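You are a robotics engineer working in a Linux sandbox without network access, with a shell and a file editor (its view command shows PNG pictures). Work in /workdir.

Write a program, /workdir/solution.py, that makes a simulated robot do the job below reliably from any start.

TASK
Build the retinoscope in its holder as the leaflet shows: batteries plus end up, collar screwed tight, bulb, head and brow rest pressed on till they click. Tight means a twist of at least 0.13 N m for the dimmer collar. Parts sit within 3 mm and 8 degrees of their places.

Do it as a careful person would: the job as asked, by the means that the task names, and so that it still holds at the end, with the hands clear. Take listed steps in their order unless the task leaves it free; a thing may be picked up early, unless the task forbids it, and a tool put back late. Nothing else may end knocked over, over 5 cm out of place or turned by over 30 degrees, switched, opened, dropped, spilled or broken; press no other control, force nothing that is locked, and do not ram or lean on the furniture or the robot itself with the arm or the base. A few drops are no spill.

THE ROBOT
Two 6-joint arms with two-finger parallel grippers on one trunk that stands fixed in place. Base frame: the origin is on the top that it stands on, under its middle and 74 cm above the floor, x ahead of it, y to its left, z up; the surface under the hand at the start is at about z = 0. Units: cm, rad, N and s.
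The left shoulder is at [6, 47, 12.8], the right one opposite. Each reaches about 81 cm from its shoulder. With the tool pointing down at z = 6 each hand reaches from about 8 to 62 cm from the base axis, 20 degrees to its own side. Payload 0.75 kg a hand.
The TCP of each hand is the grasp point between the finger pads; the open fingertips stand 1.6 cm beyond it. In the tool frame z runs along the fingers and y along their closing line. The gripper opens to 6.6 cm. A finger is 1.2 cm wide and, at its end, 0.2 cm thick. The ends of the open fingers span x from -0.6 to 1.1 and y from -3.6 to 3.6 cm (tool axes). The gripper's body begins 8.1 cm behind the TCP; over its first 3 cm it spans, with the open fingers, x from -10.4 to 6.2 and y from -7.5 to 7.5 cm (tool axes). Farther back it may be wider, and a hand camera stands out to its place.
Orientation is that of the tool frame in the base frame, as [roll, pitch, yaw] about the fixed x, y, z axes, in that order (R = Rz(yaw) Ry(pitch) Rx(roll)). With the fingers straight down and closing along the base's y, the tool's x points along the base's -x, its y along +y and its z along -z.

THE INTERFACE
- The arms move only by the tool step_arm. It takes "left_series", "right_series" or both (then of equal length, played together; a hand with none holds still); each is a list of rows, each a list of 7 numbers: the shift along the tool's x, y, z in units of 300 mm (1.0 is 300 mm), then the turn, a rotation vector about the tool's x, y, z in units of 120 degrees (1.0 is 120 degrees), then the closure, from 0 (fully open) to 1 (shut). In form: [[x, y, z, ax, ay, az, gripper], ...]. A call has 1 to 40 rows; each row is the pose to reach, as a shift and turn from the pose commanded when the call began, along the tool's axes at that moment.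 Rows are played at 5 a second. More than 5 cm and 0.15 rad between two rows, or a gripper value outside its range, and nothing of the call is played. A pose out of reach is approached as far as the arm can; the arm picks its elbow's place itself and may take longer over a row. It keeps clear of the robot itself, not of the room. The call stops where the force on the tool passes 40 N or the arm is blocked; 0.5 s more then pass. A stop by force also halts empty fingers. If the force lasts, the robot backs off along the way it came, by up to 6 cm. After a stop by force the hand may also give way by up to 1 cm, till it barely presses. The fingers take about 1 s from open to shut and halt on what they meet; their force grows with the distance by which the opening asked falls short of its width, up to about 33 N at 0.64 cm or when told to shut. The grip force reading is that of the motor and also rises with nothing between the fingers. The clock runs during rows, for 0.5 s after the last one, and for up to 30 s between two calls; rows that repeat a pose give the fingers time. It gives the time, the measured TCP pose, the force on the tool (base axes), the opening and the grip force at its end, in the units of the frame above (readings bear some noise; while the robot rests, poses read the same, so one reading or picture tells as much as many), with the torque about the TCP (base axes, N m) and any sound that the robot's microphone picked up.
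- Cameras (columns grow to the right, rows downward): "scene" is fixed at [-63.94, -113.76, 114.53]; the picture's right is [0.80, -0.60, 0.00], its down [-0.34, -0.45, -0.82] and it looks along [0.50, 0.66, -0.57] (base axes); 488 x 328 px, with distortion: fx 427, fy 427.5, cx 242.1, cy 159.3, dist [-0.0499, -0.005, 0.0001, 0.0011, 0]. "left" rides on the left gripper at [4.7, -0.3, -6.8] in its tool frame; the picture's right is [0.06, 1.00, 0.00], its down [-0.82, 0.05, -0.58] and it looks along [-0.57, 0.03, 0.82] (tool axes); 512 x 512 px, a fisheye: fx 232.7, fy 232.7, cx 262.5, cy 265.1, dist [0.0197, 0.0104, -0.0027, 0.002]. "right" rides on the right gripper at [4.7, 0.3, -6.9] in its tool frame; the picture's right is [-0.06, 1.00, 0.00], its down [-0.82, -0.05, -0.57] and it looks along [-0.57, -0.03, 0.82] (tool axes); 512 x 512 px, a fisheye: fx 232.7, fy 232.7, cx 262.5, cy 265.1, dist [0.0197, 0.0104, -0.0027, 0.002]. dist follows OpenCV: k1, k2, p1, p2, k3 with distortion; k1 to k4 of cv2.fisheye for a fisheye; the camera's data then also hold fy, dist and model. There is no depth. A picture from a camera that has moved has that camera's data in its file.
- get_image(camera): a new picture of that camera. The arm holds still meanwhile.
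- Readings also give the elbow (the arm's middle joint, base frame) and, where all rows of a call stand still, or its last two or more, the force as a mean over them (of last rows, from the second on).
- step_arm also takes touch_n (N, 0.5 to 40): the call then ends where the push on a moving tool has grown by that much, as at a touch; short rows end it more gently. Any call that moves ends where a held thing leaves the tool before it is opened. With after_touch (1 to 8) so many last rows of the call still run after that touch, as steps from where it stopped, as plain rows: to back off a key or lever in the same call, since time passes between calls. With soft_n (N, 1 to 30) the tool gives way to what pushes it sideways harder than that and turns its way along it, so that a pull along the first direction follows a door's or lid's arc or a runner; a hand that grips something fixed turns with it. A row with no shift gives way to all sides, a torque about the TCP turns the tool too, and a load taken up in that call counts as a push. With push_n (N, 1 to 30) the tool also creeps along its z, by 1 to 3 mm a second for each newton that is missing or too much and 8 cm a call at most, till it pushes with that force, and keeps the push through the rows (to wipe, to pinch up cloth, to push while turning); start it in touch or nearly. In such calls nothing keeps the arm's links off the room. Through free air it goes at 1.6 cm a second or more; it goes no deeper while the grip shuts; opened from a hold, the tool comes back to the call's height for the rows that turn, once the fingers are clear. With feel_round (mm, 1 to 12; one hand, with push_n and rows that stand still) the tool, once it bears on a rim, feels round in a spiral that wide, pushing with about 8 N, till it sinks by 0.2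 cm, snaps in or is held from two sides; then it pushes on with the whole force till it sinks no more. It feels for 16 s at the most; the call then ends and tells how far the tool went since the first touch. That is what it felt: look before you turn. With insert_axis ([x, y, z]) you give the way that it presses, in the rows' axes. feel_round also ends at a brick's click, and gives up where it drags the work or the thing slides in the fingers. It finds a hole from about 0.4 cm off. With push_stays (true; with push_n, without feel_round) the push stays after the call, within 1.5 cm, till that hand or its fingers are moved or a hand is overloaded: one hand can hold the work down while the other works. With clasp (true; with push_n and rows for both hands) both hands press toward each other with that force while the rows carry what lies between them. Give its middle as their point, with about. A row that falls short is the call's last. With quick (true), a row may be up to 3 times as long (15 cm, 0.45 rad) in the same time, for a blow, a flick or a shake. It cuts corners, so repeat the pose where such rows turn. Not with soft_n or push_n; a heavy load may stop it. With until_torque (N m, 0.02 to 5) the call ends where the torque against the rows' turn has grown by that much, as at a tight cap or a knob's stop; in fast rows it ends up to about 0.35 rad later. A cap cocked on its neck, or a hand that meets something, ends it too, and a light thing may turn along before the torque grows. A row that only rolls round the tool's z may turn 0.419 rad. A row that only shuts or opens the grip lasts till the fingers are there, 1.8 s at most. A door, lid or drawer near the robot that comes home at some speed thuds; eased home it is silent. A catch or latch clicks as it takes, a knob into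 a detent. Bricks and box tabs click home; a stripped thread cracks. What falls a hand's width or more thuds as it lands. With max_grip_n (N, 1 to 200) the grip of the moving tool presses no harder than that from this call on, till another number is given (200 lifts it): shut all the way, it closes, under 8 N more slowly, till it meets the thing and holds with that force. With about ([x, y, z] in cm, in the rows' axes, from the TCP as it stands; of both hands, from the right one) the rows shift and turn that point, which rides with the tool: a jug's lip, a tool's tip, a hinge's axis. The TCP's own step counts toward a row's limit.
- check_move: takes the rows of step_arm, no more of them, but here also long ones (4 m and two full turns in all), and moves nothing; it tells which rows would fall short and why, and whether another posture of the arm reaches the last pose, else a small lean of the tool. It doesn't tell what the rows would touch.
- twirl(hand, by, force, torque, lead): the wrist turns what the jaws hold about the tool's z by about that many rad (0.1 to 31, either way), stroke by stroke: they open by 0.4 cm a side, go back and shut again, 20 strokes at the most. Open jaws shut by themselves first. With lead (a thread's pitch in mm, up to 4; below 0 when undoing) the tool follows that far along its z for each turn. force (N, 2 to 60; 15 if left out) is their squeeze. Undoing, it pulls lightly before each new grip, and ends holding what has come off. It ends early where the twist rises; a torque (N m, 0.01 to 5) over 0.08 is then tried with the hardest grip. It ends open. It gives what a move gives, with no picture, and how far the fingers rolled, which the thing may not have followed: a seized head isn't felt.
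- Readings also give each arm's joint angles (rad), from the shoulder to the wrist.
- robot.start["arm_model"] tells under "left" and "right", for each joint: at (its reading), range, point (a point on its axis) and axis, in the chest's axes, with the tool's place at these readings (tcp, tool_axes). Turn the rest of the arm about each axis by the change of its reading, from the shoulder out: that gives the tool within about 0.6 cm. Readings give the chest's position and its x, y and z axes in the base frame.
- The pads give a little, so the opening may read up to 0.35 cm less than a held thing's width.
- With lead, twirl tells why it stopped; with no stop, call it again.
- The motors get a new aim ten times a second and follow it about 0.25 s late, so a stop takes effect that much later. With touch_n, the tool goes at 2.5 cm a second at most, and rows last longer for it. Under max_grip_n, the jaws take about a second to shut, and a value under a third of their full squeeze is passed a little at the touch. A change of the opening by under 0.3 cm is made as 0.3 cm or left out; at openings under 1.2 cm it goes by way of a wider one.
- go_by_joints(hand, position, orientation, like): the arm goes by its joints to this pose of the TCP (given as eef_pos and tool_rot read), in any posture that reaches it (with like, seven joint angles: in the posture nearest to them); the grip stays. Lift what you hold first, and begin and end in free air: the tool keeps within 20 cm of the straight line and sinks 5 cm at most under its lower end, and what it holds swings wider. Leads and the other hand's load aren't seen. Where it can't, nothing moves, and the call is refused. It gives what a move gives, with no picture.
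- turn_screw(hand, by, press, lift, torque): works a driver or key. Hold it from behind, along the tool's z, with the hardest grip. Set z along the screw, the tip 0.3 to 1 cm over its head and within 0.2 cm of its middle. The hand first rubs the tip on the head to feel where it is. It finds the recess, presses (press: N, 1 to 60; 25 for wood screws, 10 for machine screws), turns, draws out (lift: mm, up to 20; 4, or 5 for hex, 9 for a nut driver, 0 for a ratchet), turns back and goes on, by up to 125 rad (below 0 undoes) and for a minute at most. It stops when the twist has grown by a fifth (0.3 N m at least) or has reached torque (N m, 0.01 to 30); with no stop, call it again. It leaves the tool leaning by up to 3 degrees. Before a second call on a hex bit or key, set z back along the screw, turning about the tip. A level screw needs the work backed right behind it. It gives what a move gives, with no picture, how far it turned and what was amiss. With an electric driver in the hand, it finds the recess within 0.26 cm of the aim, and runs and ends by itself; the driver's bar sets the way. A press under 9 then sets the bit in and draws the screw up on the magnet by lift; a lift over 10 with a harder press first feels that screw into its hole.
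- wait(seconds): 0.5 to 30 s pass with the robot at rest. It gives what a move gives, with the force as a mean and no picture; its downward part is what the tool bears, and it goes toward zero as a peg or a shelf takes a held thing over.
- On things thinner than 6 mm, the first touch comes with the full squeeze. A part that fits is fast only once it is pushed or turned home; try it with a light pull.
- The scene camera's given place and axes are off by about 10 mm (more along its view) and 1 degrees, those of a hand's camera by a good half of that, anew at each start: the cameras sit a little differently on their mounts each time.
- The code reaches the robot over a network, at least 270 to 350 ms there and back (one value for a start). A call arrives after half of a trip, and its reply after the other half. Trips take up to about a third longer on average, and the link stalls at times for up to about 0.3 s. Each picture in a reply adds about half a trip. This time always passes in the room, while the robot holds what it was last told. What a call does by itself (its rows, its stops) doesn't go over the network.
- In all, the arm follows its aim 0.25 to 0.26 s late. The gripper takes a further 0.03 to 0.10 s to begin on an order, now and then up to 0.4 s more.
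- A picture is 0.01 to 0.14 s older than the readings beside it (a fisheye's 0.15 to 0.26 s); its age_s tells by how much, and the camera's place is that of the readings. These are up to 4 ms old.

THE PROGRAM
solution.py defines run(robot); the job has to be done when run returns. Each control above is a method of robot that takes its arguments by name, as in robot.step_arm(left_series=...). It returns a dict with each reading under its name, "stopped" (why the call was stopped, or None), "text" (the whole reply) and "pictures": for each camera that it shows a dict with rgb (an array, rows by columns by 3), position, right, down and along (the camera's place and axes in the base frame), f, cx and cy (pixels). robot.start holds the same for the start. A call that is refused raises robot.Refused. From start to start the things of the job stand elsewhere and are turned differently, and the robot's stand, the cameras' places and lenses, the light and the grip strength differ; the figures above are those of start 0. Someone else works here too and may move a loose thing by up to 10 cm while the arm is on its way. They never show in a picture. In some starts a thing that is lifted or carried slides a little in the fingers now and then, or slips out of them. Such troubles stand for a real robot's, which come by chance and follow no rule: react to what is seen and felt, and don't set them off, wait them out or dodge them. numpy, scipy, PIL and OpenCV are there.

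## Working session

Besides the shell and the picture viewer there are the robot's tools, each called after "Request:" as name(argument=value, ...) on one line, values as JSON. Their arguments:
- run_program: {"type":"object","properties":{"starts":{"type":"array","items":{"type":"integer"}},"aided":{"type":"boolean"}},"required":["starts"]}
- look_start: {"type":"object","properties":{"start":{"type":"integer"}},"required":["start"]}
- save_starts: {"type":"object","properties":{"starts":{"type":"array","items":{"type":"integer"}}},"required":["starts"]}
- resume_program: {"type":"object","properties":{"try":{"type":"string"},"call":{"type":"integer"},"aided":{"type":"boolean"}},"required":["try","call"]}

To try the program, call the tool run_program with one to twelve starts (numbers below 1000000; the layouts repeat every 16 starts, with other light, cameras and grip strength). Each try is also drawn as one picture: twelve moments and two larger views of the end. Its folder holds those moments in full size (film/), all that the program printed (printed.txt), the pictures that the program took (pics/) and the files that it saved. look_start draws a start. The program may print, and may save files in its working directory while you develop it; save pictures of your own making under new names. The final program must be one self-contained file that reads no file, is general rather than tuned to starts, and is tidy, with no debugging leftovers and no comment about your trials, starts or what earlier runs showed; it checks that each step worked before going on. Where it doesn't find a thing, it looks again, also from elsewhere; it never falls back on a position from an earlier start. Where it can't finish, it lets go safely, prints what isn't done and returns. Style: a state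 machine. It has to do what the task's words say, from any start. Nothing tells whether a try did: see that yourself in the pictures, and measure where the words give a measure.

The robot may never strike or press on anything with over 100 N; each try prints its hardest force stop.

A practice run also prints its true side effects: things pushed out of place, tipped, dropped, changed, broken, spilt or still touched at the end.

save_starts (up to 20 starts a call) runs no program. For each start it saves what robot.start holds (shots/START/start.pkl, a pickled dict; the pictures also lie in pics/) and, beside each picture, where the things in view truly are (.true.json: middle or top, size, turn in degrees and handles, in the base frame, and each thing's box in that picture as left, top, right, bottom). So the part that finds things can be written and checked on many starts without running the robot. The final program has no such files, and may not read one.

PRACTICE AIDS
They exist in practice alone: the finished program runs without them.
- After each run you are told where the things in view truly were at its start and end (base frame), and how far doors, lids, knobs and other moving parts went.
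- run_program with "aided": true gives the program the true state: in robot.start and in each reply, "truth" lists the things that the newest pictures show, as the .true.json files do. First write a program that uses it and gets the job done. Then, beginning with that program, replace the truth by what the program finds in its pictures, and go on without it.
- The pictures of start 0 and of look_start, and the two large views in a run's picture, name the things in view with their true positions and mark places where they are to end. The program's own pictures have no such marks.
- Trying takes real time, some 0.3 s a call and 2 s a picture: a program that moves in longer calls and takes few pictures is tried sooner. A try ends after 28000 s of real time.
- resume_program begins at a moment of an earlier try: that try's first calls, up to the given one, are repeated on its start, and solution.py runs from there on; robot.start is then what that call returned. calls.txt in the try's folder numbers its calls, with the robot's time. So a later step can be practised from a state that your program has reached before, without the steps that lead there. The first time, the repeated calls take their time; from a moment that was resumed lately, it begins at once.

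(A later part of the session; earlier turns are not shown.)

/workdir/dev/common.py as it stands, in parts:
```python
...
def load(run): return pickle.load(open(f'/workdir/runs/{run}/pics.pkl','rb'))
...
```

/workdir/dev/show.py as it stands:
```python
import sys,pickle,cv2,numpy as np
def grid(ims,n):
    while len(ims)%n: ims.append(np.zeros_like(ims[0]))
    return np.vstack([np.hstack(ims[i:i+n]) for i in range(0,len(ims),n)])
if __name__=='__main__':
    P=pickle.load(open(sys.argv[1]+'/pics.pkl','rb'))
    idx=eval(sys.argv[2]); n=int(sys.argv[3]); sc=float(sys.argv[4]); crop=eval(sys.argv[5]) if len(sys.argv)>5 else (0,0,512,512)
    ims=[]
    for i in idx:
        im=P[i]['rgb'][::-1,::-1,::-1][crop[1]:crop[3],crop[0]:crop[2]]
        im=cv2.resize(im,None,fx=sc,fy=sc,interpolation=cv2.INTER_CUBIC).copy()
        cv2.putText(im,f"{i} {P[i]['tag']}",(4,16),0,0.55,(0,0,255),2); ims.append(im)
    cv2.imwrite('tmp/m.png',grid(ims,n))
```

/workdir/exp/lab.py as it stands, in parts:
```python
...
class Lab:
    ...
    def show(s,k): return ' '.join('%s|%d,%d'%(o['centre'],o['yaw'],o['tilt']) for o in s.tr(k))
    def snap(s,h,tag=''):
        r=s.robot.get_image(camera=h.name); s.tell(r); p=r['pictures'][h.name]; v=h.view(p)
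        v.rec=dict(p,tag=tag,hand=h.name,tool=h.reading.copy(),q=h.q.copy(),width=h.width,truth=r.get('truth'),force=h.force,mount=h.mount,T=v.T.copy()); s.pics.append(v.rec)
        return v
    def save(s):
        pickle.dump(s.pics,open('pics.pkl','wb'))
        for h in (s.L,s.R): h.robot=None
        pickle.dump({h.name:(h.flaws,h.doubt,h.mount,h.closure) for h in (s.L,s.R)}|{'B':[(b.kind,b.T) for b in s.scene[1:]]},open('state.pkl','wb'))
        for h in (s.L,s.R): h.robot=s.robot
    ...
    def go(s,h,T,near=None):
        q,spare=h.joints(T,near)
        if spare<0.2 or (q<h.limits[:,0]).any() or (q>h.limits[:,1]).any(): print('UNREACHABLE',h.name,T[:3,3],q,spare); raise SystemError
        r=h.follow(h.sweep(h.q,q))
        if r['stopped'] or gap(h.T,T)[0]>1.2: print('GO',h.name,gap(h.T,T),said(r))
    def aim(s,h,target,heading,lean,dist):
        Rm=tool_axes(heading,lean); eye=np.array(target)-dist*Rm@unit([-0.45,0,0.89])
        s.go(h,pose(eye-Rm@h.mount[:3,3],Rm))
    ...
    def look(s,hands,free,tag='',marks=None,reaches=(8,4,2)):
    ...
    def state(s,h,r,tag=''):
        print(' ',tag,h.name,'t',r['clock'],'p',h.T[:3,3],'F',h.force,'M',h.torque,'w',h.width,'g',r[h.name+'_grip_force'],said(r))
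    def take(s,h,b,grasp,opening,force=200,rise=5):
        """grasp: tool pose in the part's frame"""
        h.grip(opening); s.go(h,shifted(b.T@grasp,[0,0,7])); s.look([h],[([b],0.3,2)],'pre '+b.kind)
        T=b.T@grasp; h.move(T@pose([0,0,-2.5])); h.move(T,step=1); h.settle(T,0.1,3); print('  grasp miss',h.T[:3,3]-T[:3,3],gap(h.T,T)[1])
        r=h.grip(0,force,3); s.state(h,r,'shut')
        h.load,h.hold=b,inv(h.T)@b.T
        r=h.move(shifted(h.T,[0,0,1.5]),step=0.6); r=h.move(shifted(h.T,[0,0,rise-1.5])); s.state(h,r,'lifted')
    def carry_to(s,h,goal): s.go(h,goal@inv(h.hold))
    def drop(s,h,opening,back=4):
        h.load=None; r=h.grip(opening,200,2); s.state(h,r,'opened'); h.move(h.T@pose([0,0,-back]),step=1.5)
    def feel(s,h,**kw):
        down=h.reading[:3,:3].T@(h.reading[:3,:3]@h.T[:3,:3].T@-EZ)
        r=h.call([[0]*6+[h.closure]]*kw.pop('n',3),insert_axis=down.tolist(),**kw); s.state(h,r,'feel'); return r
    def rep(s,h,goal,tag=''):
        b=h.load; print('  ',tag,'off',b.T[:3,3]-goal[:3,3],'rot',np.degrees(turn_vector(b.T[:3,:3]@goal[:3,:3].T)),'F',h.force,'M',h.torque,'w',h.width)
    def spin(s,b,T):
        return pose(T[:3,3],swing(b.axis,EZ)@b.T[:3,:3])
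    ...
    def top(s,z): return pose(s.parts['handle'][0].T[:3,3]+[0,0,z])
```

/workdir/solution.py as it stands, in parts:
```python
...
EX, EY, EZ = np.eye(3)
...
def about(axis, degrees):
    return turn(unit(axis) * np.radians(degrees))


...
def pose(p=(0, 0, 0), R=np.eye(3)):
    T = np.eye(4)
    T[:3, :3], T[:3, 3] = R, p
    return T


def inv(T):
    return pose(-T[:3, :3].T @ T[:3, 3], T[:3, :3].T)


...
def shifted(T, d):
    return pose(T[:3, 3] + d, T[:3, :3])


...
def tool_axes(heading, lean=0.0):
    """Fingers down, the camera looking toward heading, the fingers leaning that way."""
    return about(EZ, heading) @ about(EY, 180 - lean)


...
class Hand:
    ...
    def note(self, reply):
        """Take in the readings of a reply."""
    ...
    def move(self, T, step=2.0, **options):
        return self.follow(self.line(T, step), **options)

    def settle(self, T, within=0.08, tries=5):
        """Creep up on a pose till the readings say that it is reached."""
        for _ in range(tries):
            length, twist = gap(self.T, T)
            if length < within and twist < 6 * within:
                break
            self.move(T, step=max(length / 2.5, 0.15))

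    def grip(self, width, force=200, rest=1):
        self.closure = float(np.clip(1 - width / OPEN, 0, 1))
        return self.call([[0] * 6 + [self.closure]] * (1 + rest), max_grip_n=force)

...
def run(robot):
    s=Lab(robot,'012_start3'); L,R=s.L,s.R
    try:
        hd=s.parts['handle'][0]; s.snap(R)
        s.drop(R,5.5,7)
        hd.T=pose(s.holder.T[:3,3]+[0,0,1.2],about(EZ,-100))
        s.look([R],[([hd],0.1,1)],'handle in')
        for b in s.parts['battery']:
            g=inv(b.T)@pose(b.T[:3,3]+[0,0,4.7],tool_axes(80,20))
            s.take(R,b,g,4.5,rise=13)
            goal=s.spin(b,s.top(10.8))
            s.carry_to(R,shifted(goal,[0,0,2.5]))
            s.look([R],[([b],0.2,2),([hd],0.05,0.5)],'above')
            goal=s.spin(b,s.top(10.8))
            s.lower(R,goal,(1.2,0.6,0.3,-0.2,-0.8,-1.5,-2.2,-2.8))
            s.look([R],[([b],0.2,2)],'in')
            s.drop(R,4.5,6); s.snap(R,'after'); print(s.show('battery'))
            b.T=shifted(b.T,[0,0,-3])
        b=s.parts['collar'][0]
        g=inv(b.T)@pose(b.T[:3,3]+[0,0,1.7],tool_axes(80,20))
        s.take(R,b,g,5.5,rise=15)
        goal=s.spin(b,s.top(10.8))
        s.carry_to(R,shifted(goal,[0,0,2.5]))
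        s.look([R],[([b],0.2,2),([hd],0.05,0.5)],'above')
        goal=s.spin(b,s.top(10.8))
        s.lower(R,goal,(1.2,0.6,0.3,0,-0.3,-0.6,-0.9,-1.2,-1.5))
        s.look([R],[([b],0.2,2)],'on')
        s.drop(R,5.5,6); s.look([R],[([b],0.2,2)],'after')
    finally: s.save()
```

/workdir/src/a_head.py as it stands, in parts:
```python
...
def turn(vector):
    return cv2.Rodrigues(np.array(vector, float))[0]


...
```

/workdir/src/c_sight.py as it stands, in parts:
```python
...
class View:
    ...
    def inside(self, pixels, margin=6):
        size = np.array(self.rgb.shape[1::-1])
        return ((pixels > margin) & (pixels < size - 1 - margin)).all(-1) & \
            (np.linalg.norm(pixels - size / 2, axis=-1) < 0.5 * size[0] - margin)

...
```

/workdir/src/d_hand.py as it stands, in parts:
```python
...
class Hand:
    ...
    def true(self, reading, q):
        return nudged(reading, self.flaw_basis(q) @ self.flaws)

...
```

```bash
cd /workdir; cat > exp/e11.py <<'E'
def run(robot):
    s=Lab(robot,'012_start3'); L,R=s.L,s.R
    try:
        hd=s.parts['handle'][0]; s.snap(R)
        s.drop(R,5.5,7)
        hd.T=pose(s.holder.T[:3,3]+[0,0,1.2],about(EZ,-100))
        s.look([R],[([hd],(0.1,0.1,0.01),1)],'handle in')
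        b=s.parts['battery'][0]
        g=inv(b.T)@pose(b.T[:3,3]+[0,0,4.5],tool_axes(80,20))
        s.take(R,b,g,4.5,rise=13)
        goal=s.spin(b,s.top(10.8))
        s.carry_to(R,shifted(goal,[0,0,2.0]))
        for d,rad in (((0,0),4),((0.2,0),4),((-0.2,0),4),((0,0.2),4),((0,-0.2),4),((0.25,0.25),6),((-0.25,-0.25),6)):
            s.look([R],[([b],0.1,1),([hd],(0.03,0.03,0.01),0.5)],'above')
            goal=s.spin(b,s.top(10.8))
            R.move(shifted(goal,[d[0],d[1],0.5])@inv(R.hold),step=0.4); s.rep(R,goal,str(d))
            r=s.feel(R,push_n=8,feel_round=rad); s.rep(R,goal,'felt'); s.snap(R,'felt'); print('   truth',s.show('battery'),s.show('handle'))
            z=b.T[2,3]-goal[2,3]
            R.move(shifted(R.T,[0,0,1.5-z]),step=0.5)
    finally: s.save()
E
sed -i 's/s.look(\[h\],\[(\[b\],0.3,2)\],.pre .+b.kind)$/s.look([h],[([b],(0.3,0.3,0.01),(0.1,0.1,2))],"pre "+b.kind)/' exp/lab.py; grep -n '"pre "' exp/lab.py | cut -c1-80; cat src/*.py exp/lab.py exp/e11.py > solution.py
```

```text
91:        h.grip(opening); s.go(h,T@pose([0,0,-7])); s.look([h],[([b],(0.3,0.3,
97:        h.grip(opening); s.go(h,shifted(b.T@grasp,[0,0,7])); s.look([h],[([b]
```

Request:
resume_program(try="012_start3", call=51, aided=true)

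```text
start 3: the program ran to its end; ended at 277 s after 48 calls; force stops 0; side effects: scope cell1 is still touched; picture: runs/014_start3/film.png
truly, at the start (base frame, cm): handle holder middle [15.2, 1.3, 1.7], turned -160.0 degrees; retinoscope handle middle [18.5, -13.0, 6.2], turned -90.0 degrees; battery middle [5.6, -19.3, 3.3], turned 145.0 degrees; battery middle [12.6, -25.1, 3.3], turned -50.0 degrees; focusing sleeve middle [12.5, -19.1, 2.3], turned 90.0 degrees; dimmer collar middle [18.5, -19.0, 2.3], turned -90.0 degrees; retinoscope bulb middle [10.6, -15.7, 1.4], turned -134.0 degrees; retinoscope head middle [18.6, -25.0, 4.2], turned -90.0 degrees; brow rest middle [6.6, -24.6, 1.8], turned -90.0 degrees; retinoscope leaflet middle [54.1, -5.3, 13.3], turned -86.0 degrees; retinoscope board middle [12.5, -19.1, 1.4], turned -90.0 degrees
truly, at the end (base frame, cm): handle holder middle [15.2, 1.3, 1.7], turned -160.0 degrees; retinoscope handle middle [15.2, 1.3, 6.6], turned -100.0 degrees; battery middle [15.0, 1.6, 17.5], turned 147.0 degrees; battery middle [12.6, -25.1, 3.3], turned -50.0 degrees; retinoscope bulb middle [10.6, -15.7, 1.4], turned -134.0 degrees; retinoscope head middle [18.6, -25.0, 4.2], turned -90.0 degrees; brow rest middle [6.6, -24.6, 1.8], turned -90.0 degrees; retinoscope board middle [12.5, -19.1, 1.4], turned -90.0 degrees; orange t-shirt middle [30.2, 43.7, 2.8], its own corners (two of the hem, then the upper outer ends) [[23.9, 45.5, 0.2], [26.7, 36.8, 0.2], [29.8, 34.1, 0.1], [25.8, 51.9, 0.1]], the middle of its top edge [40.1, 41.6, 0.2], 20% lying open; retinoscope leaflet middle [54.1, -5.3, 13.3], turned -86.0 degrees
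truth [15.0, 1.6, 16.0]|146,4 [12.6, -25.1, 3.3]|-50,0
    handle moved [-0.01 -0.   -0.  ] [ 0.08 -0.2  -0.  ] sup [20.61  0.38] at [15.15  1.24  6.6 ] tilt 0.5 truth [15.2, 1.2, 6.6]|-100,0
   (0, -0.2) off [-0.14 -0.05  0.57] rot [ 0.07  0.24 -0.13] F [ 2.39 12.76 -0.05] M [-0.08  0.08 -0.05] w 2.45
  feel right t 235.3 p [15.1   0.84 15.48] F [0.47 4.27 9.26] M [ 0.21 -0.12  0.02] w 2.45 g 33.4 the right tool went since the first touch: [0.12, -0.3, -1.09] | stopped in row 3 (right hand): it sank and bears again, or is held from two sides; the commanded pose is now the measured one
   felt off [ 0.02  0.15 -1.25] rot [ 3.44 -0.09  1.11] F [0.47 4.27 9.26] M [ 0.21 -0.12  0.02] w 2.45
   truth [15.1, 0.8, 13.5]|146,4 [12.6, -25.1, 3.3]|-50,0 [15.1, 1.0, 6.7]|-100,4
  look above right arm moved [0.03 0.09]
    battery moved [-0.05 -0.18 -0.13] [-0.7   0.23  0.02] sup [20.74  0.26] at [15.27  1.15 16.76] tilt 4.2 truth [15.3, 1.0, 17.1]|146,3 [12.6, -25.1, 3.3]|-50,0
    handle moved [0.01 0.01 0.  ] [-0.41  0.37  0.01] sup [23.71  0.4 ] at [15.16  1.25  6.6 ] tilt 0.2 truth [15.2, 1.3, 6.6]|-100,0
   (0.25, 0.25) off [0.11 0.4  0.64] rot [-0.07  0.21  0.29] F [-2.01 -9.89 -3.44] M [ 0.24 -0.01 -0.02] w 2.45
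  feel right t 261.3 p [15.18  1.26 13.69] F [ 1.16 -1.51  9.88] M [-0.1   0.27 -0.02] w 2.45 g 33.2 the right tool went since the first touch: [-0.11, -0.91, -0.08]
   felt off [ 0.04  0.35 -3.16] rot [2.23 0.41 1.26] F [ 1.16 -1.51  9.88] M [-0.1   0.27 -0.02] w 2.45
   truth [15.2, 1.2, 11.7]|147,2 [12.6, -25.1, 3.3]|-50,0 [15.2, 1.2, 6.6]|-100,0
  look above right arm moved [0.02 0.03]
    battery moved [0.03 0.13 0.16] [-0.54 -0.13  0.03] sup [43.04  0.56] at [15.26  1.01 15.96] tilt 1.1 truth [15.2, 0.8, 16.2]|147,1 [12.6, -25.1, 3.3]|-50,0
    handle moved [0. 0. 0.] [-0.09  0.07  0.  ] sup [19.64  0.37] at [15.16  1.26  6.6 ] tilt 0.3 truth [15.2, 1.3, 6.6]|-100,0
   (-0.25, -0.25) off [ 0.03 -0.19  0.39] rot [-0.07 -0.06  0.09] F [1.27 1.09 4.12] M [-0.21  0.16  0.01] w 2.43
  feel right t 274.3 p [14.91  1.59 15.39] F [0.84 0.9  9.18] M [ 0.33 -0.15 -0.05] w 2.43 g 33.0 the right tool went since the first touch: [-0.18, 0.63, -1.12] | stopped in row 3 (right hand): it sank and bears again, or is held from two sides; the commanded pose is now the measured one
   felt off [-0.15  0.73 -1.3 ] rot [ 1.14 -0.2  -0.37] F [0.84 0.9  9.18] M [ 0.33 -0.15 -0.05] w 2.43
   truth [14.9, 1.4, 13.5]|147,8 [12.6, -25.1, 3.3]|-50,0 [15.0, 1.3, 6.6]|-100,2
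```

```bash
cd /workdir; grep -v 'moved' runs/014_start3/printed.txt | cut -c1-260 | head -24
```

```text
['truth', 'pictures', 'arm_model']
  opened right t 97.2 p [15.07  1.38 10.18] F [-0.53 -1.37 -0.89] M [ 0.14 -0.08  0.03] w 5.49 g 0.0 
  grasp miss [-0.04  0.05 -0.01] 0.41749793669842433
  shut right t 110.5 p [  5.65 -19.23   5.37] F [-0.02 -1.93  2.85] M [ 0.24 -0.1   0.1 ] w 2.45 g 33.3 
  lifted right t 114.8 p [  5.62 -19.57  18.07] F [-0.39  1.32 -6.31] M [ 0.26 -0.04 -0.01] w 2.45 g 33.4 
   (0, 0) off [0.18 0.08 0.43] rot [-0.17 -0.17  0.13] F [0.72 2.   4.17] M [-0.21  0.13  0.03] w 2.45
  feel right t 140.0 p [15.18  1.57 13.82] F [ 0.15  0.38 10.5 ] M [ 0.2  -0.05  0.04] w 2.43 g 33.0 the right tool went since the first touch: [0.0, -0.07, -0.01]
   felt off [ 0.08  0.46 -2.91] rot [ 1.36 -0.41 -0.39] F [ 0.15  0.38 10.5 ] M [ 0.2  -0.05  0.04] w 2.43
   truth [15.2, 1.5, 11.6]|143,3 [12.6, -25.1, 3.3]|-50,0 [15.2, 1.3, 6.6]|-100,1
   (0.2, 0) off [0.16 0.04 0.6 ] rot [ 0.09  0.11 -0.36] F [ 2.45 13.94  0.69] M [-0.23 -0.03  0.  ] w 2.43
  feel right t 166.2 p [15.26  1.4  13.81] F [-0.09  1.17  9.95] M [-0.08  0.15  0.02] w 2.43 g 33.3 the right tool went since the first touch: [0.03, -0.14, -0.04]
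   felt off [ 0.18  0.5  -2.94] rot [ 3.06 -0.17 -0.75] F [-0.09  1.17  9.95] M [-0.08  0.15  0.02] w 2.43
   truth [15.2, 1.3, 11.6]|143,1 [12.6, -25.1, 3.3]|-50,0 [15.2, 1.3, 6.6]|-101,0
   (-0.2, 0) off [0.09 0.07 0.5 ] rot [ 0.2  -0.2   0.03] F [ 3.03 13.33  0.92] M [-0.29 -0.01  0.05] w 2.43
  feel right t 192.4 p [15.03  1.55 13.77] F [0.06 0.93 9.94] M [ 0.06 -0.1  -0.02] w 2.45 g 32.9 the right tool went since the first touch: [0.03, 0.06, -0.03]
   felt off [-0.03  0.78 -2.98] rot [ 3.49 -0.19  0.59] F [0.06 0.93 9.94] M [ 0.06 -0.1  -0.02] w 2.45
   truth [15.1, 1.5, 11.7]|145,1 [12.6, -25.1, 3.3]|-50,0 [15.1, 1.4, 6.6]|-101,1
   (0, 0.2) off [-0.06  0.29  0.59] rot [-0.21  0.22  0.02] F [-0.22  1.08  4.03] M [-0.27  0.05 -0.01] w 2.45
  feel right t 218.0 p [15.02  1.62 13.71] F [ 0.16  0.24 10.19] M [0.09 0.04 0.  ] w 2.43 g 33.3 the right tool went since the first touch: [0.0, -0.07, -0.03]
   felt off [-0.08  0.73 -3.03] rot [ 1.51  0.36 -0.84] F [ 0.16  0.24 10.19] M [0.09 0.04 0.  ] w 2.43
   truth [15.0, 1.5, 11.6]|145,3 [12.6, -25.1, 3.3]|-50,0 [15.1, 1.4, 6.6]|-101,1
   (0, -0.2) off [-0.14 -0.05  0.57] rot [ 0.07  0.24 -0.13] F [ 2.39 12.76 -0.05] M [-0.08  0.08 -0.05] w 2.45
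  feel right t 235.3 p [15.1   0.84 15.48] F [0.47 4.27 9.26] M [ 0.21 -0.12  0.02] w 2.45 g 33.4 the right tool went since the first touch: [0.12, -0.3, -1.09] | stopped in row 3 (right hand): it sank and bears again, or is held from two sides; the commanded 
   felt off [ 0.02  0.15 -1.25] rot [ 3.44 -0.09  1.11] F [0.47 4.27 9.26] M [ 0.21 -0.12  0.02] w 2.45
```

```bash
cd /workdir; python3 dev/show.py runs/014_start3 "[3,4,5,6,7,8,9,10,11,12]" 5 1.2 "(150,150,370,390)"
```

```text
(no output)
```

View /workdir/tmp/m.png

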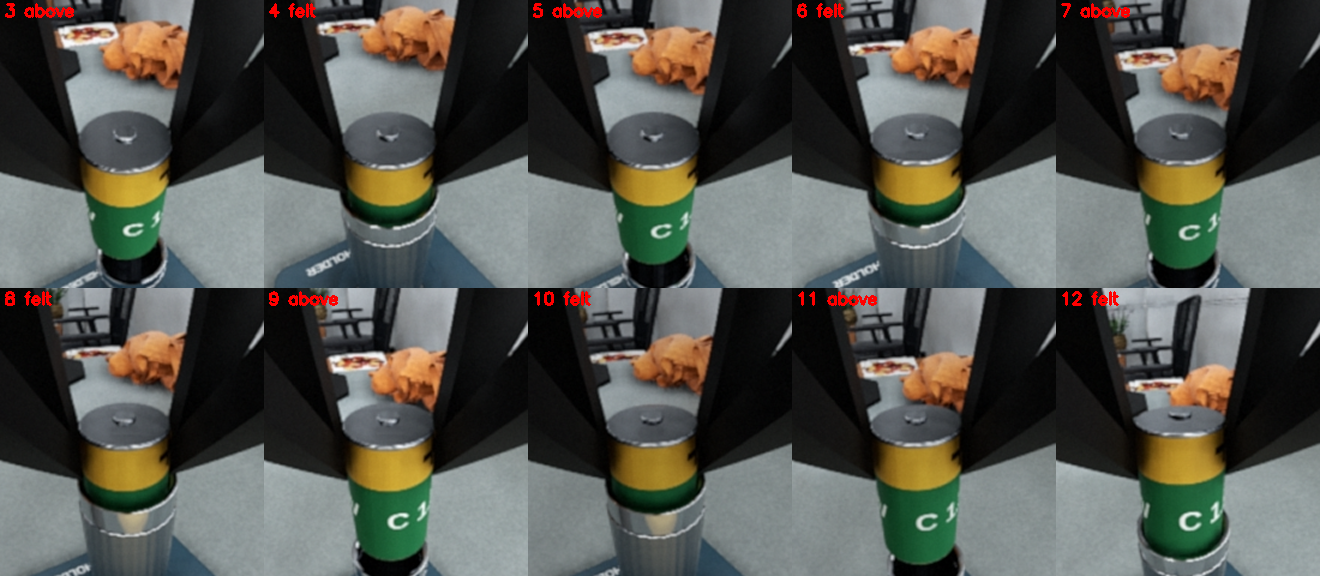

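```bash
cd /workdir
cat > exp/e12.py <<'E'
def run(robot):
    s=Lab(robot,'012_start3'); L,R=s.L,s.R
    try:
        hd=s.parts['handle'][0]; s.snap(R)
        s.drop(R,5.5,7)
        hd.T=pose(s.holder.T[:3,3]+[0,0,1.2],about(EZ,-100))
        for b in s.parts['battery']:
            g=inv(b.T)@pose(b.T[:3,3]+[0,0,4.5],tool_axes(80,20))
            s.take(R,b,g,4.5,rise=13)
            goal=s.spin(b,s.top(10.8))
            s.carry_to(R,shifted(goal,[0,0,2.0]))
            s.look([R],[([b],0.1,1),([hd],(0.05,0.05,0.01),0.5)],'above')
            goal=s.spin(b,s.top(10.8))
            R.move(shifted(goal,[0,0,0.5])@inv(R.hold),step=0.4); s.rep(R,goal,'')
            r=s.feel(R,push_n=6,feel_round=4); s.rep(R,goal,'felt')
            s.drop(R,4.0,5); s.snap(R,'after'); print('   truth',s.show('battery'),s.show('handle'))
            b.T=shifted(b.T,[0,0,-4])
        b=s.parts['collar'][0]
        g=inv(b.T)@pose(b.T[:3,3]+[0,0,3.1],tool_axes(80,20))
        s.take(R,b,g,3.6,rise=15)
        goal=s.spin(b,s.top(10.8))
        s.carry_to(R,shifted(goal,[0,0,2.5]))
        s.look([R],[([b],0.2,2),([hd],0.05,0.5)],'above')
        goal=s.spin(b,s.top(10.8))
        R.move(shifted(goal,[0,0,0.8])@inv(R.hold),step=0.4); s.rep(R,goal,'')
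        r=s.feel(R,push_n=6,feel_round=4); s.rep(R,goal,'felt')
        s.look([R],[([b],0.2,2)],'on')
        s.drop(R,4,6); s.look([R],[([b],0.2,2)],'after')
    finally: s.save()
E
cat src/*.py exp/lab.py exp/e12.py > solution.py
```

```text
(no output)
```

Request:
resume_program(try="012_start3", call=51, aided=true)

```text
start 3: the program ran to its end; ended at 222 s after 49 calls; force stops 0; side effects: none; picture: runs/015_start3/film.png
truly, at the start (base frame, cm): handle holder middle [15.2, 1.3, 1.7], turned -160.0 degrees; retinoscope handle middle [18.5, -13.0, 6.2], turned -90.0 degrees; battery middle [5.6, -19.3, 3.3], turned 145.0 degrees; battery middle [12.6, -25.1, 3.3], turned -50.0 degrees; focusing sleeve middle [12.5, -19.1, 2.3], turned 90.0 degrees; dimmer collar middle [18.5, -19.0, 2.3], turned -90.0 degrees; retinoscope bulb middle [10.6, -15.7, 1.4], turned -134.0 degrees; retinoscope head middle [18.6, -25.0, 4.2], turned -90.0 degrees; brow rest middle [6.6, -24.6, 1.8], turned -90.0 degrees; retinoscope leaflet middle [54.1, -5.3, 13.3], turned -86.0 degrees; retinoscope board middle [12.5, -19.1, 1.4], turned -90.0 degrees
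truly, at the end (base frame, cm): handle holder middle [15.2, 1.3, 1.7], turned -160.0 degrees; retinoscope handle middle [15.2, 1.3, 6.6], turned -99.0 degrees; dimmer collar middle [15.2, 1.3, 12.9], turned -77.0 degrees; retinoscope bulb middle [10.7, -15.7, 1.4], turned -134.0 degrees; retinoscope head middle [18.6, -25.0, 4.2], turned -90.0 degrees; brow rest middle [6.6, -24.6, 1.8], turned -90.0 degrees; retinoscope board middle [12.5, -19.1, 1.4], turned -90.0 degrees; orange t-shirt middle [30.2, 43.7, 2.8], its own corners (two of the hem, then the upper outer ends) [[23.9, 45.5, 0.2], [26.7, 36.8, 0.2], [29.8, 34.1, 0.1], [25.8, 51.9, 0.1]], the middle of its top edge [40.1, 41.6, 0.2], 20% lying open; retinoscope leaflet middle [54.1, -5.3, 13.3], turned -86.0 degrees
.24  0.05] sup [41.68  0.58] at [15.51  1.24 16.55] tilt 0.5 truth [15.3, 1.3, 4.2]|146,0 [15.5, 1.2, 16.6]|-50,1
    handle moved [ 0.01 -0.02 -0.  ] [ 0.23  0.18 -0.  ] sup [20.35  0.43] at [15.18  1.24  6.6 ] tilt 0.5 truth [15.2, 1.3, 6.6]|-100,0
    off [-0.16  0.25  0.32] rot [-0.36  0.3   0.02] F [-0.32 -1.02  1.7 ] M [ 0.25 -0.14 -0.03] w 2.43
  feel right t 171.9 p [15.34  1.59 13.79] F [-0.09  0.84  6.84] M [-0.27  0.12  0.02] w 2.43 g 33.4 the right tool went since the first touch: [0.47, -0.12, -2.6] | stopped in row 3 (right hand): it sank and bears again, or is held from two sides; the commanded pose is now the measured one
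   felt off [ 0.17  0.34 -2.74] rot [-1.14  0.77  0.29] F [-0.09  0.84  6.84] M [-0.27  0.12  0.02] w 2.43
  opened right t 173.6 p [15.31  1.62 13.79] F [0.05 2.41 0.78] M [ 0.17 -0.12 -0.01] w 4.05 g 0.0 
   truth [15.3, 1.3, 4.2]|145,0 [15.2, 1.3, 9.2]|-55,0 [15.2, 1.3, 6.6]|-100,0
  look pre collar right arm moved [0.05 0.07]
    collar moved [ 0.02 -0.01 -0.  ] [-0.  0.  0.] sup [32.05  0.38] at [ 18.52 -19.01   2.3 ] tilt 0.0 truth [18.5, -19.0, 2.3]|-90,0
  grasp miss [0.06 0.07 0.03] 0.4277950964942122
  shut right t 187.1 p [ 18.55 -18.98   3.85] F [ 0.47 -1.06  4.38] M [-0.02  0.06 -0.06] w 3.02 g 33.0 
  lifted right t 191.5 p [ 18.42 -19.13  18.25] F [ 0.73  1.2  -6.46] M [ 0.25 -0.04 -0.06] w 1.65 g 33.0 
  look above right arm moved [0.04 0.01]
    collar moved [ 0.05  0.19 -0.26] [-0.41 -0.09 -0.02] sup [22.07  0.28] at [15.36  1.39 15.32] tilt 0.8 truth [15.4, 1.3, 15.2]|-86,0
    handle moved [-0.01 -0.01 -0.01] [ 0.09  0.01 -0.01] sup [9.97 0.25] at [15.18  1.23  6.59] tilt 0.6 truth [15.2, 1.3, 6.6]|-100,0
    off [0.05 0.09 0.55] rot [-0.5   0.15 -0.06] F [ 2.67 13.11  1.03] M [-0.29 -0.05  0.03] w 1.63
  feel right t 215.9 p [15.3   1.15 14.66] F [0.42 0.91 9.03] M [0.26 0.02 0.  ] w 1.58 g 33.6 the right tool went since the first touch: [0.11, -0.28, -0.13]
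   felt off [ 0.16  0.16 -0.63] rot [1.98 0.06 0.58] F [0.42 0.91 9.03] M [0.26 0.02 0.  ] w 1.58
  look on right arm moved [0.05 0.01]
    collar moved [ 0.01  0.01 -0.07] [-1.51  0.56 -0.01] sup [36.19  0.47] at [15.3   1.3  12.78] tilt 0.8 truth [15.3, 1.1, 12.9]|-77,1
  opened right t 219.1 p [15.28  1.23 14.66] F [-0.3  -0.97 -0.21] M [ 0.2  -0.13 -0.02] w 3.97 g 0.0 
  look after right arm moved [0.02 0.09]
    collar moved [-0.07  0.15 -0.05] [-1.82  0.26  0.  ] sup [38.91  0.46] at [15.23  1.45 12.73] tilt 1.5 truth [15.2, 1.3, 12.9]|-77,0
```

```bash
cd /workdir; grep -v 'moved' runs/015_start3/printed.txt | cut -c1-260 | head -20;  tail -1 runs/015_start3/calls.txt; python3 dev/show.py runs/015_start3 "[2,3,5,6,7,8,9,10]" 4 1.2 "(130,150,390,420)"
```

```text
['truth', 'pictures', 'arm_model']
  opened right t 97.2 p [15.07  1.38 10.18] F [-0.53 -1.37 -0.89] M [ 0.14 -0.08  0.03] w 5.49 g 0.0 
  grasp miss [-0.08  0.04  0.02] 0.37261234931159887
  shut right t 109.8 p [  5.53 -19.29   5.25] F [-0.98  1.59  4.6 ] M [-0.29 -0.07  0.  ] w 2.45 g 33.1 
  lifted right t 114.1 p [  5.58 -19.46  18.22] F [-0.83  1.48 -6.32] M [ 0.25 -0.05  0.03] w 2.45 g 33.7 
    off [0.1  0.08 0.27] rot [-0.46 -0.04  0.29] F [ 2.09 12.45  1.7 ] M [-0.27  0.1  -0.01] w 2.45
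  feel right t 139.8 p [15.33  1.69 13.86] F [-0.38  0.51  8.59] M [-0.43  0.22  0.01] w 2.45 g 33.5 the right tool went since the first touch: [0.14, 0.21, 0.02]
   felt off [ 0.25  0.78 -2.62] rot [ 2.39 -0.25 -0.03] F [-0.38  0.51  8.59] M [-0.43  0.22  0.01] w 2.45
  opened right t 141.5 p [15.42  1.62 13.78] F [-1.4  -4.24  9.48] M [0.21 0.04 0.06] w 4.05 g 0.1 
   truth [15.3, 1.3, 4.2]|146,0 [12.6, -25.1, 3.3]|-50,0 [15.2, 1.3, 6.6]|-100,0
  grasp miss [0.06 0.04 0.  ] 0.3730354291103134
  shut right t 155.3 p [ 12.53 -25.02   5.35] F [0.85 2.2  4.5 ] M [-0.17  0.26 -0.01] w 2.43 g 32.8 
  lifted right t 159.6 p [ 12.44 -25.17  18.29] F [ 0.49  1.12 -6.31] M [ 0.23 -0.11 -0.04] w 2.43 g 32.6 
    off [-0.16  0.25  0.32] rot [-0.36  0.3   0.02] F [-0.32 -1.02  1.7 ] M [ 0.25 -0.14 -0.03] w 2.43
  feel right t 171.9 p [15.34  1.59 13.79] F [-0.09  0.84  6.84] M [-0.27  0.12  0.02] w 2.43 g 33.4 the right tool went since the first touch: [0.47, -0.12, -2.6] | stopped in row 3 (right hand): it sank and bears again, or is held from two sides; the command
   felt off [ 0.17  0.34 -2.74] rot [-1.14  0.77  0.29] F [-0.09  0.84  6.84] M [-0.27  0.12  0.02] w 2.43
  opened right t 173.6 p [15.31  1.62 13.79] F [0.05 2.41 0.78] M [ 0.17 -0.12 -0.01] w 4.05 g 0.0 
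   truth [15.3, 1.3, 4.2]|145,0 [15.2, 1.3, 9.2]|-55,0 [15.2, 1.3, 6.6]|-100,0
  grasp miss [0.06 0.07 0.03] 0.4277950964942122
  shut right t 187.1 p [ 18.55 -18.98   3.85] F [ 0.47 -1.06  4.38] M [-0.02  0.06 -0.06] w 3.02 g 33.0 
100 221.7 s get_image
```

View /workdir/tmp/m.png

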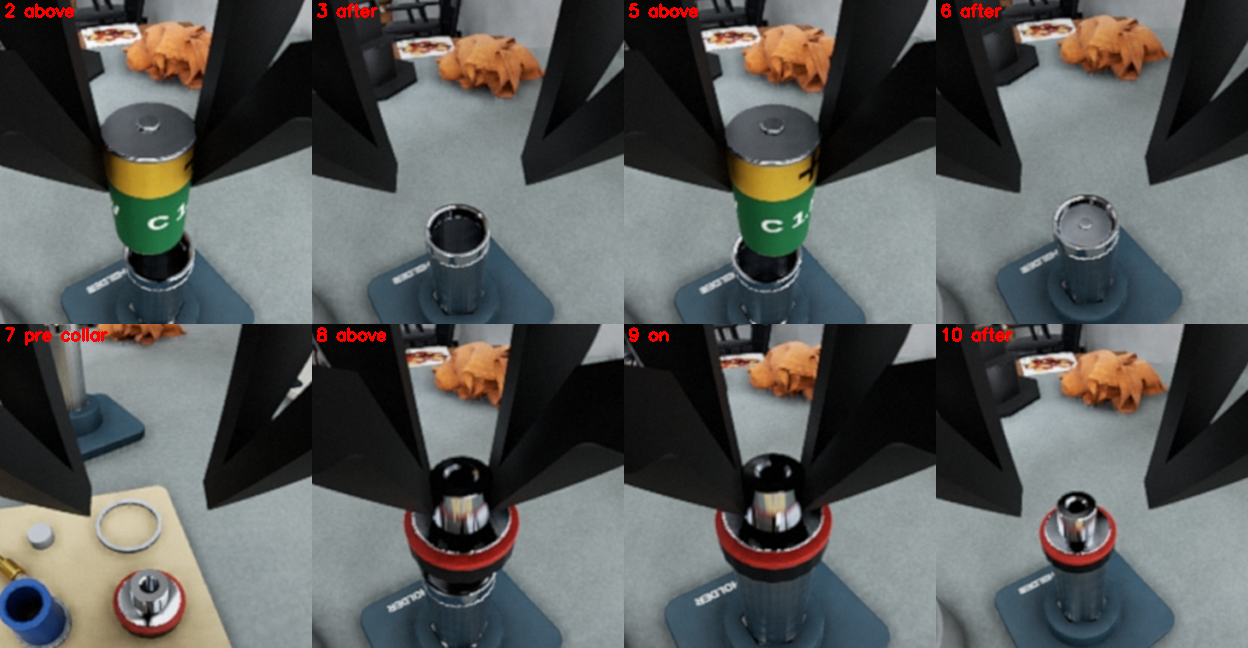

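```bash
cd /workdir
cat > exp/e13.py <<'E'
def run(robot):
    s=Lab(robot,'015_start3'); L,R=s.L,s.R
    try:
        hd=s.parts['handle'][0]; b=s.parts['collar'][0]; s.snap(R)
        s.aim(R,[15,1,12],80,35,27)
        L.grip(5.6)
        T=pose(b.T[:3,3]+[0,0,1.6],tool_axes(-80,0))
        s.go(L,shifted(T,[0,0,7]))
        s.look([L,R],[([b,hd],(0.1,0.1,0.05),0.5)],'pre twirl')
        T=pose(b.T[:3,3]+[0,0,1.6],tool_axes(-80,0))
        L.move(T,step=1); L.settle(T,0.1,3); print('miss',L.T[:3,3]-T[:3,3])
        s.snap(R,'round'); r=L.grip(0,20,4); s.state(L,r,'shut')
        for k in range(3):
            r=robot.twirl(hand='left',by=12,force=15,torque=0.18,lead=1.5); L.note(r); s.state(L,r,'twirl'); print([k for k in r if not k.startswith(('left','right'))])
            s.snap(R,'tw'); s.snap(L,'tw'); print(s.show('collar'),s.show('handle'),s.show('holder'))
            if r['stopped']: break
        L.closure=0.1; L.move(shifted(L.T,[0,0,5])); s.look([L,R],[([b],0.1,1)],'after')
    finally: s.save()
E
cat src/*.py exp/lab.py exp/e13.py > solution.py
```

```text
(no output)
```

Request:
resume_program(try="015_start3", call=100, aided=true)

```text
start 3: the program ran to its end; ended at 273 s after 15 calls; force stops 1, the hardest at 42 N; side effects: none; picture: runs/016_start3/film.png
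truly, at the start (base frame, cm): handle holder middle [15.2, 1.3, 1.7], turned -160.0 degrees; retinoscope handle middle [18.5, -13.0, 6.2], turned -90.0 degrees; battery middle [5.6, -19.3, 3.3], turned 145.0 degrees; battery middle [12.6, -25.1, 3.3], turned -50.0 degrees; focusing sleeve middle [12.5, -19.1, 2.3], turned 90.0 degrees; dimmer collar middle [18.5, -19.0, 2.3], turned -90.0 degrees; retinoscope bulb middle [10.6, -15.7, 1.4], turned -134.0 degrees; retinoscope head middle [18.6, -25.0, 4.2], turned -90.0 degrees; brow rest middle [6.6, -24.6, 1.8], turned -90.0 degrees; retinoscope leaflet middle [54.1, -5.3, 13.3], turned -86.0 degrees; retinoscope board middle [12.5, -19.1, 1.4], turned -90.0 degrees
truly, at the end (base frame, cm): handle holder middle [15.2, 1.3, 1.7], turned -160.0 degrees; retinoscope handle middle [15.2, 1.3, 6.6], turned -100.0 degrees; battery middle [15.2, 1.4, 9.2], turned -51.0 degrees; focusing sleeve middle [12.5, -19.1, 2.3], turned 90.0 degrees; dimmer collar middle [9.7, -4.8, 1.5], turned 50.0 degrees; retinoscope bulb middle [10.7, -15.7, 1.4], turned -134.0 degrees; retinoscope head middle [18.6, -25.0, 4.2], turned -91.0 degrees; brow rest middle [6.6, -24.6, 1.8], turned -90.0 degrees; retinoscope board middle [12.5, -19.1, 1.4], turned -90.0 degrees; retinoscope leaflet middle [54.1, -5.3, 13.3], turned -86.0 degrees
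['truth', 'pictures', 'arm_model']
  look pre twirl left arm moved [0.18 0.21]
  look pre twirl right arm moved [0.02 0.09]
    collar moved [ 0.03 -0.02 -0.  ] [-0.   -0.02  0.  ] sup [2.16 0.02] at [15.26  1.44 12.73] tilt 1.5 truth [9.7, -4.8, 1.5]|50,120
miss [-0.04  0.08  0.04]
  shut left t 252.6 p [15.19  1.56 12.7 ] F [-0.67  2.38  2.76] M [ 0.29  0.16 -0.03] w 3.06 g 17.4 stops so far: 1, the hardest at 42 N
  twirl left t 268.8 p [16.2   1.64 12.88] F [ 0.53 -0.84  0.83] M [-0.02 -0.09 -0.04] w 4.77 g 0.0 stops so far: 1, the hardest at 42 N | fingers rolled: 0.838 | strokes: 2 | stopped: the twist at the wrist rose to the torque asked for
['stopped', 'text', 'clock', 'chest position', 'chest axes', 'stops so far', 'fingers rolled', 'strokes', 'truth', 'pictures']
[9.7, -4.8, 1.5]|50,120 [15.2, 1.3, 6.6]|-100,0 [15.2, 1.3, 1.7]|-160,0
  look after left arm moved [0.11 0.13]
  look after right arm moved [0.02 0.03]
    collar moved [-0.02 -0.1   0.03] [-0.08  0.02  0.  ] sup [2.35 0.02] at [15.24  1.33 12.76] tilt 1.6 truth [9.7, -4.8, 1.5]|50,120
```

View /workdir/runs/016_start3/film.png

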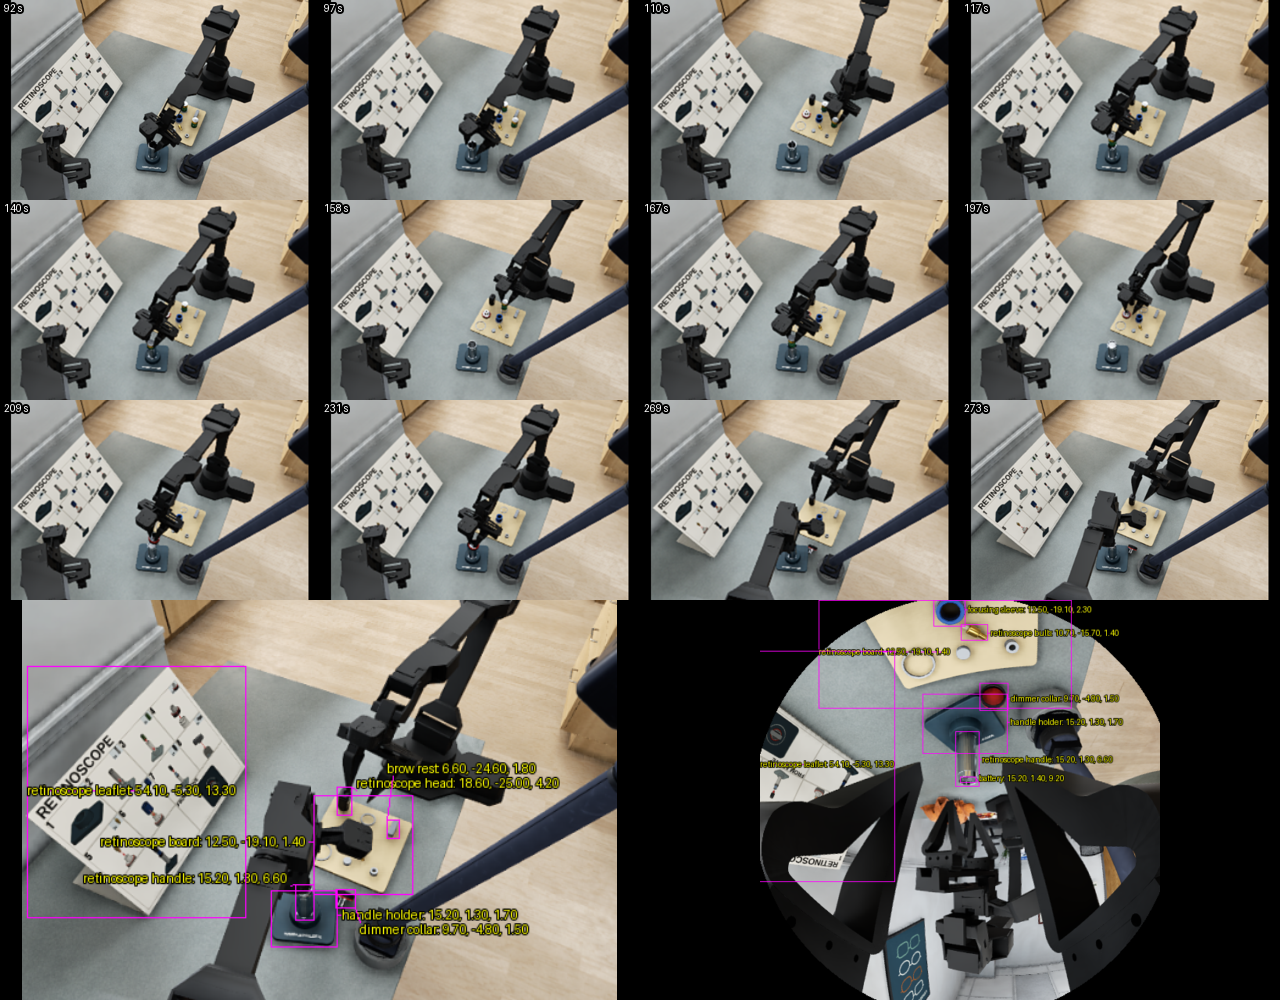

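```bash
cd /workdir; tail -16 runs/016_start3/calls.txt; ls runs/016_start3/film runs/016_start3
```

```text
100 236.8 s get_image
101 237.4 s get_image
102 240.2 s step_arm
103 241.6 s step_arm
104 245.4 s step_arm
105 245.8 s get_image
106 246.3 s get_image
107 249.3 s step_arm
108 249.6 s get_image
109 252.6 s step_arm
110 268.8 s twirl
111 269.2 s get_image
112 269.7 s get_image
113 271.7 s step_arm
114 272.1 s get_image
115 272.6 s get_image
runs/016_start3:
calls.txt
film
film.png
pics
pics.pkl
printed.txt
solution.py
state.pkl

runs/016_start3/film:
00_92s.png
01_97s.png
02_110s.png
03_117s.png
04_140s.png
05_158s.png
06_167s.png
07_197s.png
08_209s.png
09_231s.png
10_269s.png
11_273s.png
```

```bash
cd /workdir; python3 - <<'E'
import pickle
P=pickle.load(open('runs/016_start3/pics.pkl','rb'))
for p in P[:3]: print(p['tag'],p['hand'],p['tool'][:3,3].round(1),[(o['centre'],o['tilt']) for o in p['truth'] if 'collar' in o['name']])
E
paste <(sed -n 52,100p runs/015_start3/calls.txt) <(sed -n 52,100p runs/016_start3/calls.txt) | awk '{d=$6-$2; if (d-p>0.5||p-d>0.5) print $0, d; p=d}'; python3 dev/show.py runs/016_start3 "[0,1,2]" 3 0.7
```

```text
 right [14.  -1.4 19.5] [([9.7, -4.8, 1.5], 120)]
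pre twirl left [15.6  1.8 19.6] [([9.7, -4.8, 1.5], 120)]
pre twirl right [ 12.  -16.3  22.2] [([9.7, -4.8, 1.5], 120)]
67 141.5 s step_arm	67 142.3 s step_arm 0.8
81 171.9 s step_arm	81 186.1 s step_arm 14.2
96 215.9 s step_arm	96 231.0 s step_arm 15.1
```

View /workdir/tmp/m.png

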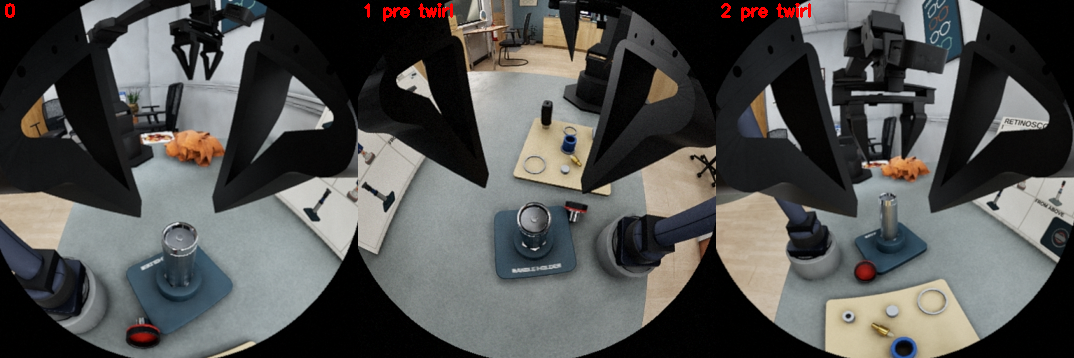

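```bash
cd /workdir
python3 - <<'E'
import json,pickle,numpy as np
for n in range(16):
    T=json.load(open(f'shots/{n}/pics/000_scene.true.json'))
    T=T if isinstance(T,list) else T.get('things',T)
    for o in T:
        if 'leaflet' in o['name']: print(n,{k:v for k,v in o.items() if k not in('name','box')})
S=pickle.load(open('shots/0/start.pkl','rb')); print(np.array(S['arm_model']['left']['range']).round(2).tolist()); print(np.array(S['arm_model']['right']['range']).round(2).tolist())
for n in range(16):
    S=pickle.load(open(f'shots/{n}/start.pkl','rb')); print(n,np.round(S['left_eef_pos']),np.round(S['right_eef_pos']),end=';')
E
```

```text
0 {'centre': [51.5, -7.3, 13.3], 'size': [42.0, 19.3, 26.5], 'yaw': -85.0, 'tilt': 0, 'foot_top_z': [0.0, 26.5]}
1 {'centre': [56.5, -2.0, 13.3], 'size': [42.0, 19.3, 26.5], 'yaw': -77.0, 'tilt': 0, 'foot_top_z': [0.0, 26.5]}
3 {'centre': [54.1, -5.3, 13.3], 'size': [42.0, 19.3, 26.5], 'yaw': -86.0, 'tilt': 0, 'foot_top_z': [0.0, 26.5]}
5 {'centre': [52.2, -3.5, 13.3], 'size': [42.0, 19.3, 26.5], 'yaw': -108.0, 'tilt': 0, 'foot_top_z': [0.0, 26.5]}
6 {'centre': [52.3, 6.7, 13.3], 'size': [42.0, 19.3, 26.5], 'yaw': -105.0, 'tilt': 0, 'foot_top_z': [0.0, 26.5]}
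7 {'centre': [53.3, -5.5, 13.3], 'size': [42.0, 19.3, 26.5], 'yaw': -74.0, 'tilt': 0, 'foot_top_z': [0.0, 26.5]}
9 {'centre': [55.4, -6.3, 13.3], 'size': [42.0, 19.3, 26.5], 'yaw': -75.0, 'tilt': 0, 'foot_top_z': [0.0, 26.5]}
10 {'centre': [50.5, 6.2, 13.3], 'size': [42.0, 19.3, 26.5], 'yaw': -108.0, 'tilt': 0, 'foot_top_z': [0.0, 26.5]}
11 {'centre': [52.8, -2.5, 13.3], 'size': [42.0, 19.3, 26.5], 'yaw': -81.0, 'tilt': 0, 'foot_top_z': [0.0, 26.5]}
[[-3.05, 3.05], [-1.82, 1.22], [0.0, 0.0], [0.03, 3.11], [-3.05, 3.05], [-1.83, 2.2], [-3.05, 3.05]]
[[-3.05, 3.05], [-1.82, 1.22], [0.0, 0.0], [0.03, 3.11], [-3.05, 3.05], [-1.83, 2.2], [-3.05, 3.05]]
0 [40. 47. 25.] [ 28. -38.  26.];1 [29. -1. 21.] [ 28. -31.  32.];2 [40. 47. 20.] [ 32. -48.  32.];3 [29.  0. 21.] [ 31. -39.  30.];4 [40. 47. 29.] [ 29. -30.  29.];5 [29.  2. 21.] [ 33. -38.  27.];6 [29. -1. 21.] [ 33. -31.  25.];7 [40. 47. 26.] [ 32. -34.  27.];8 [40. 47. 28.] [ 33. -47.  28.];9 [35.  3. 22.] [ 31. -28.  32.];10 [40. 47. 24.] [ 36. -46.  24.];11 [29.  1. 21.] [ 30. -29.  34.];12 [39. 47. 20.] [ 35. -44.  34.];13 [40. 47. 20.] [ 30. -34.  32.];14 [40. 47. 20.] [ 37. -41.  32.];15 [39. 47. 20.] [ 30. -40.  34.];
```

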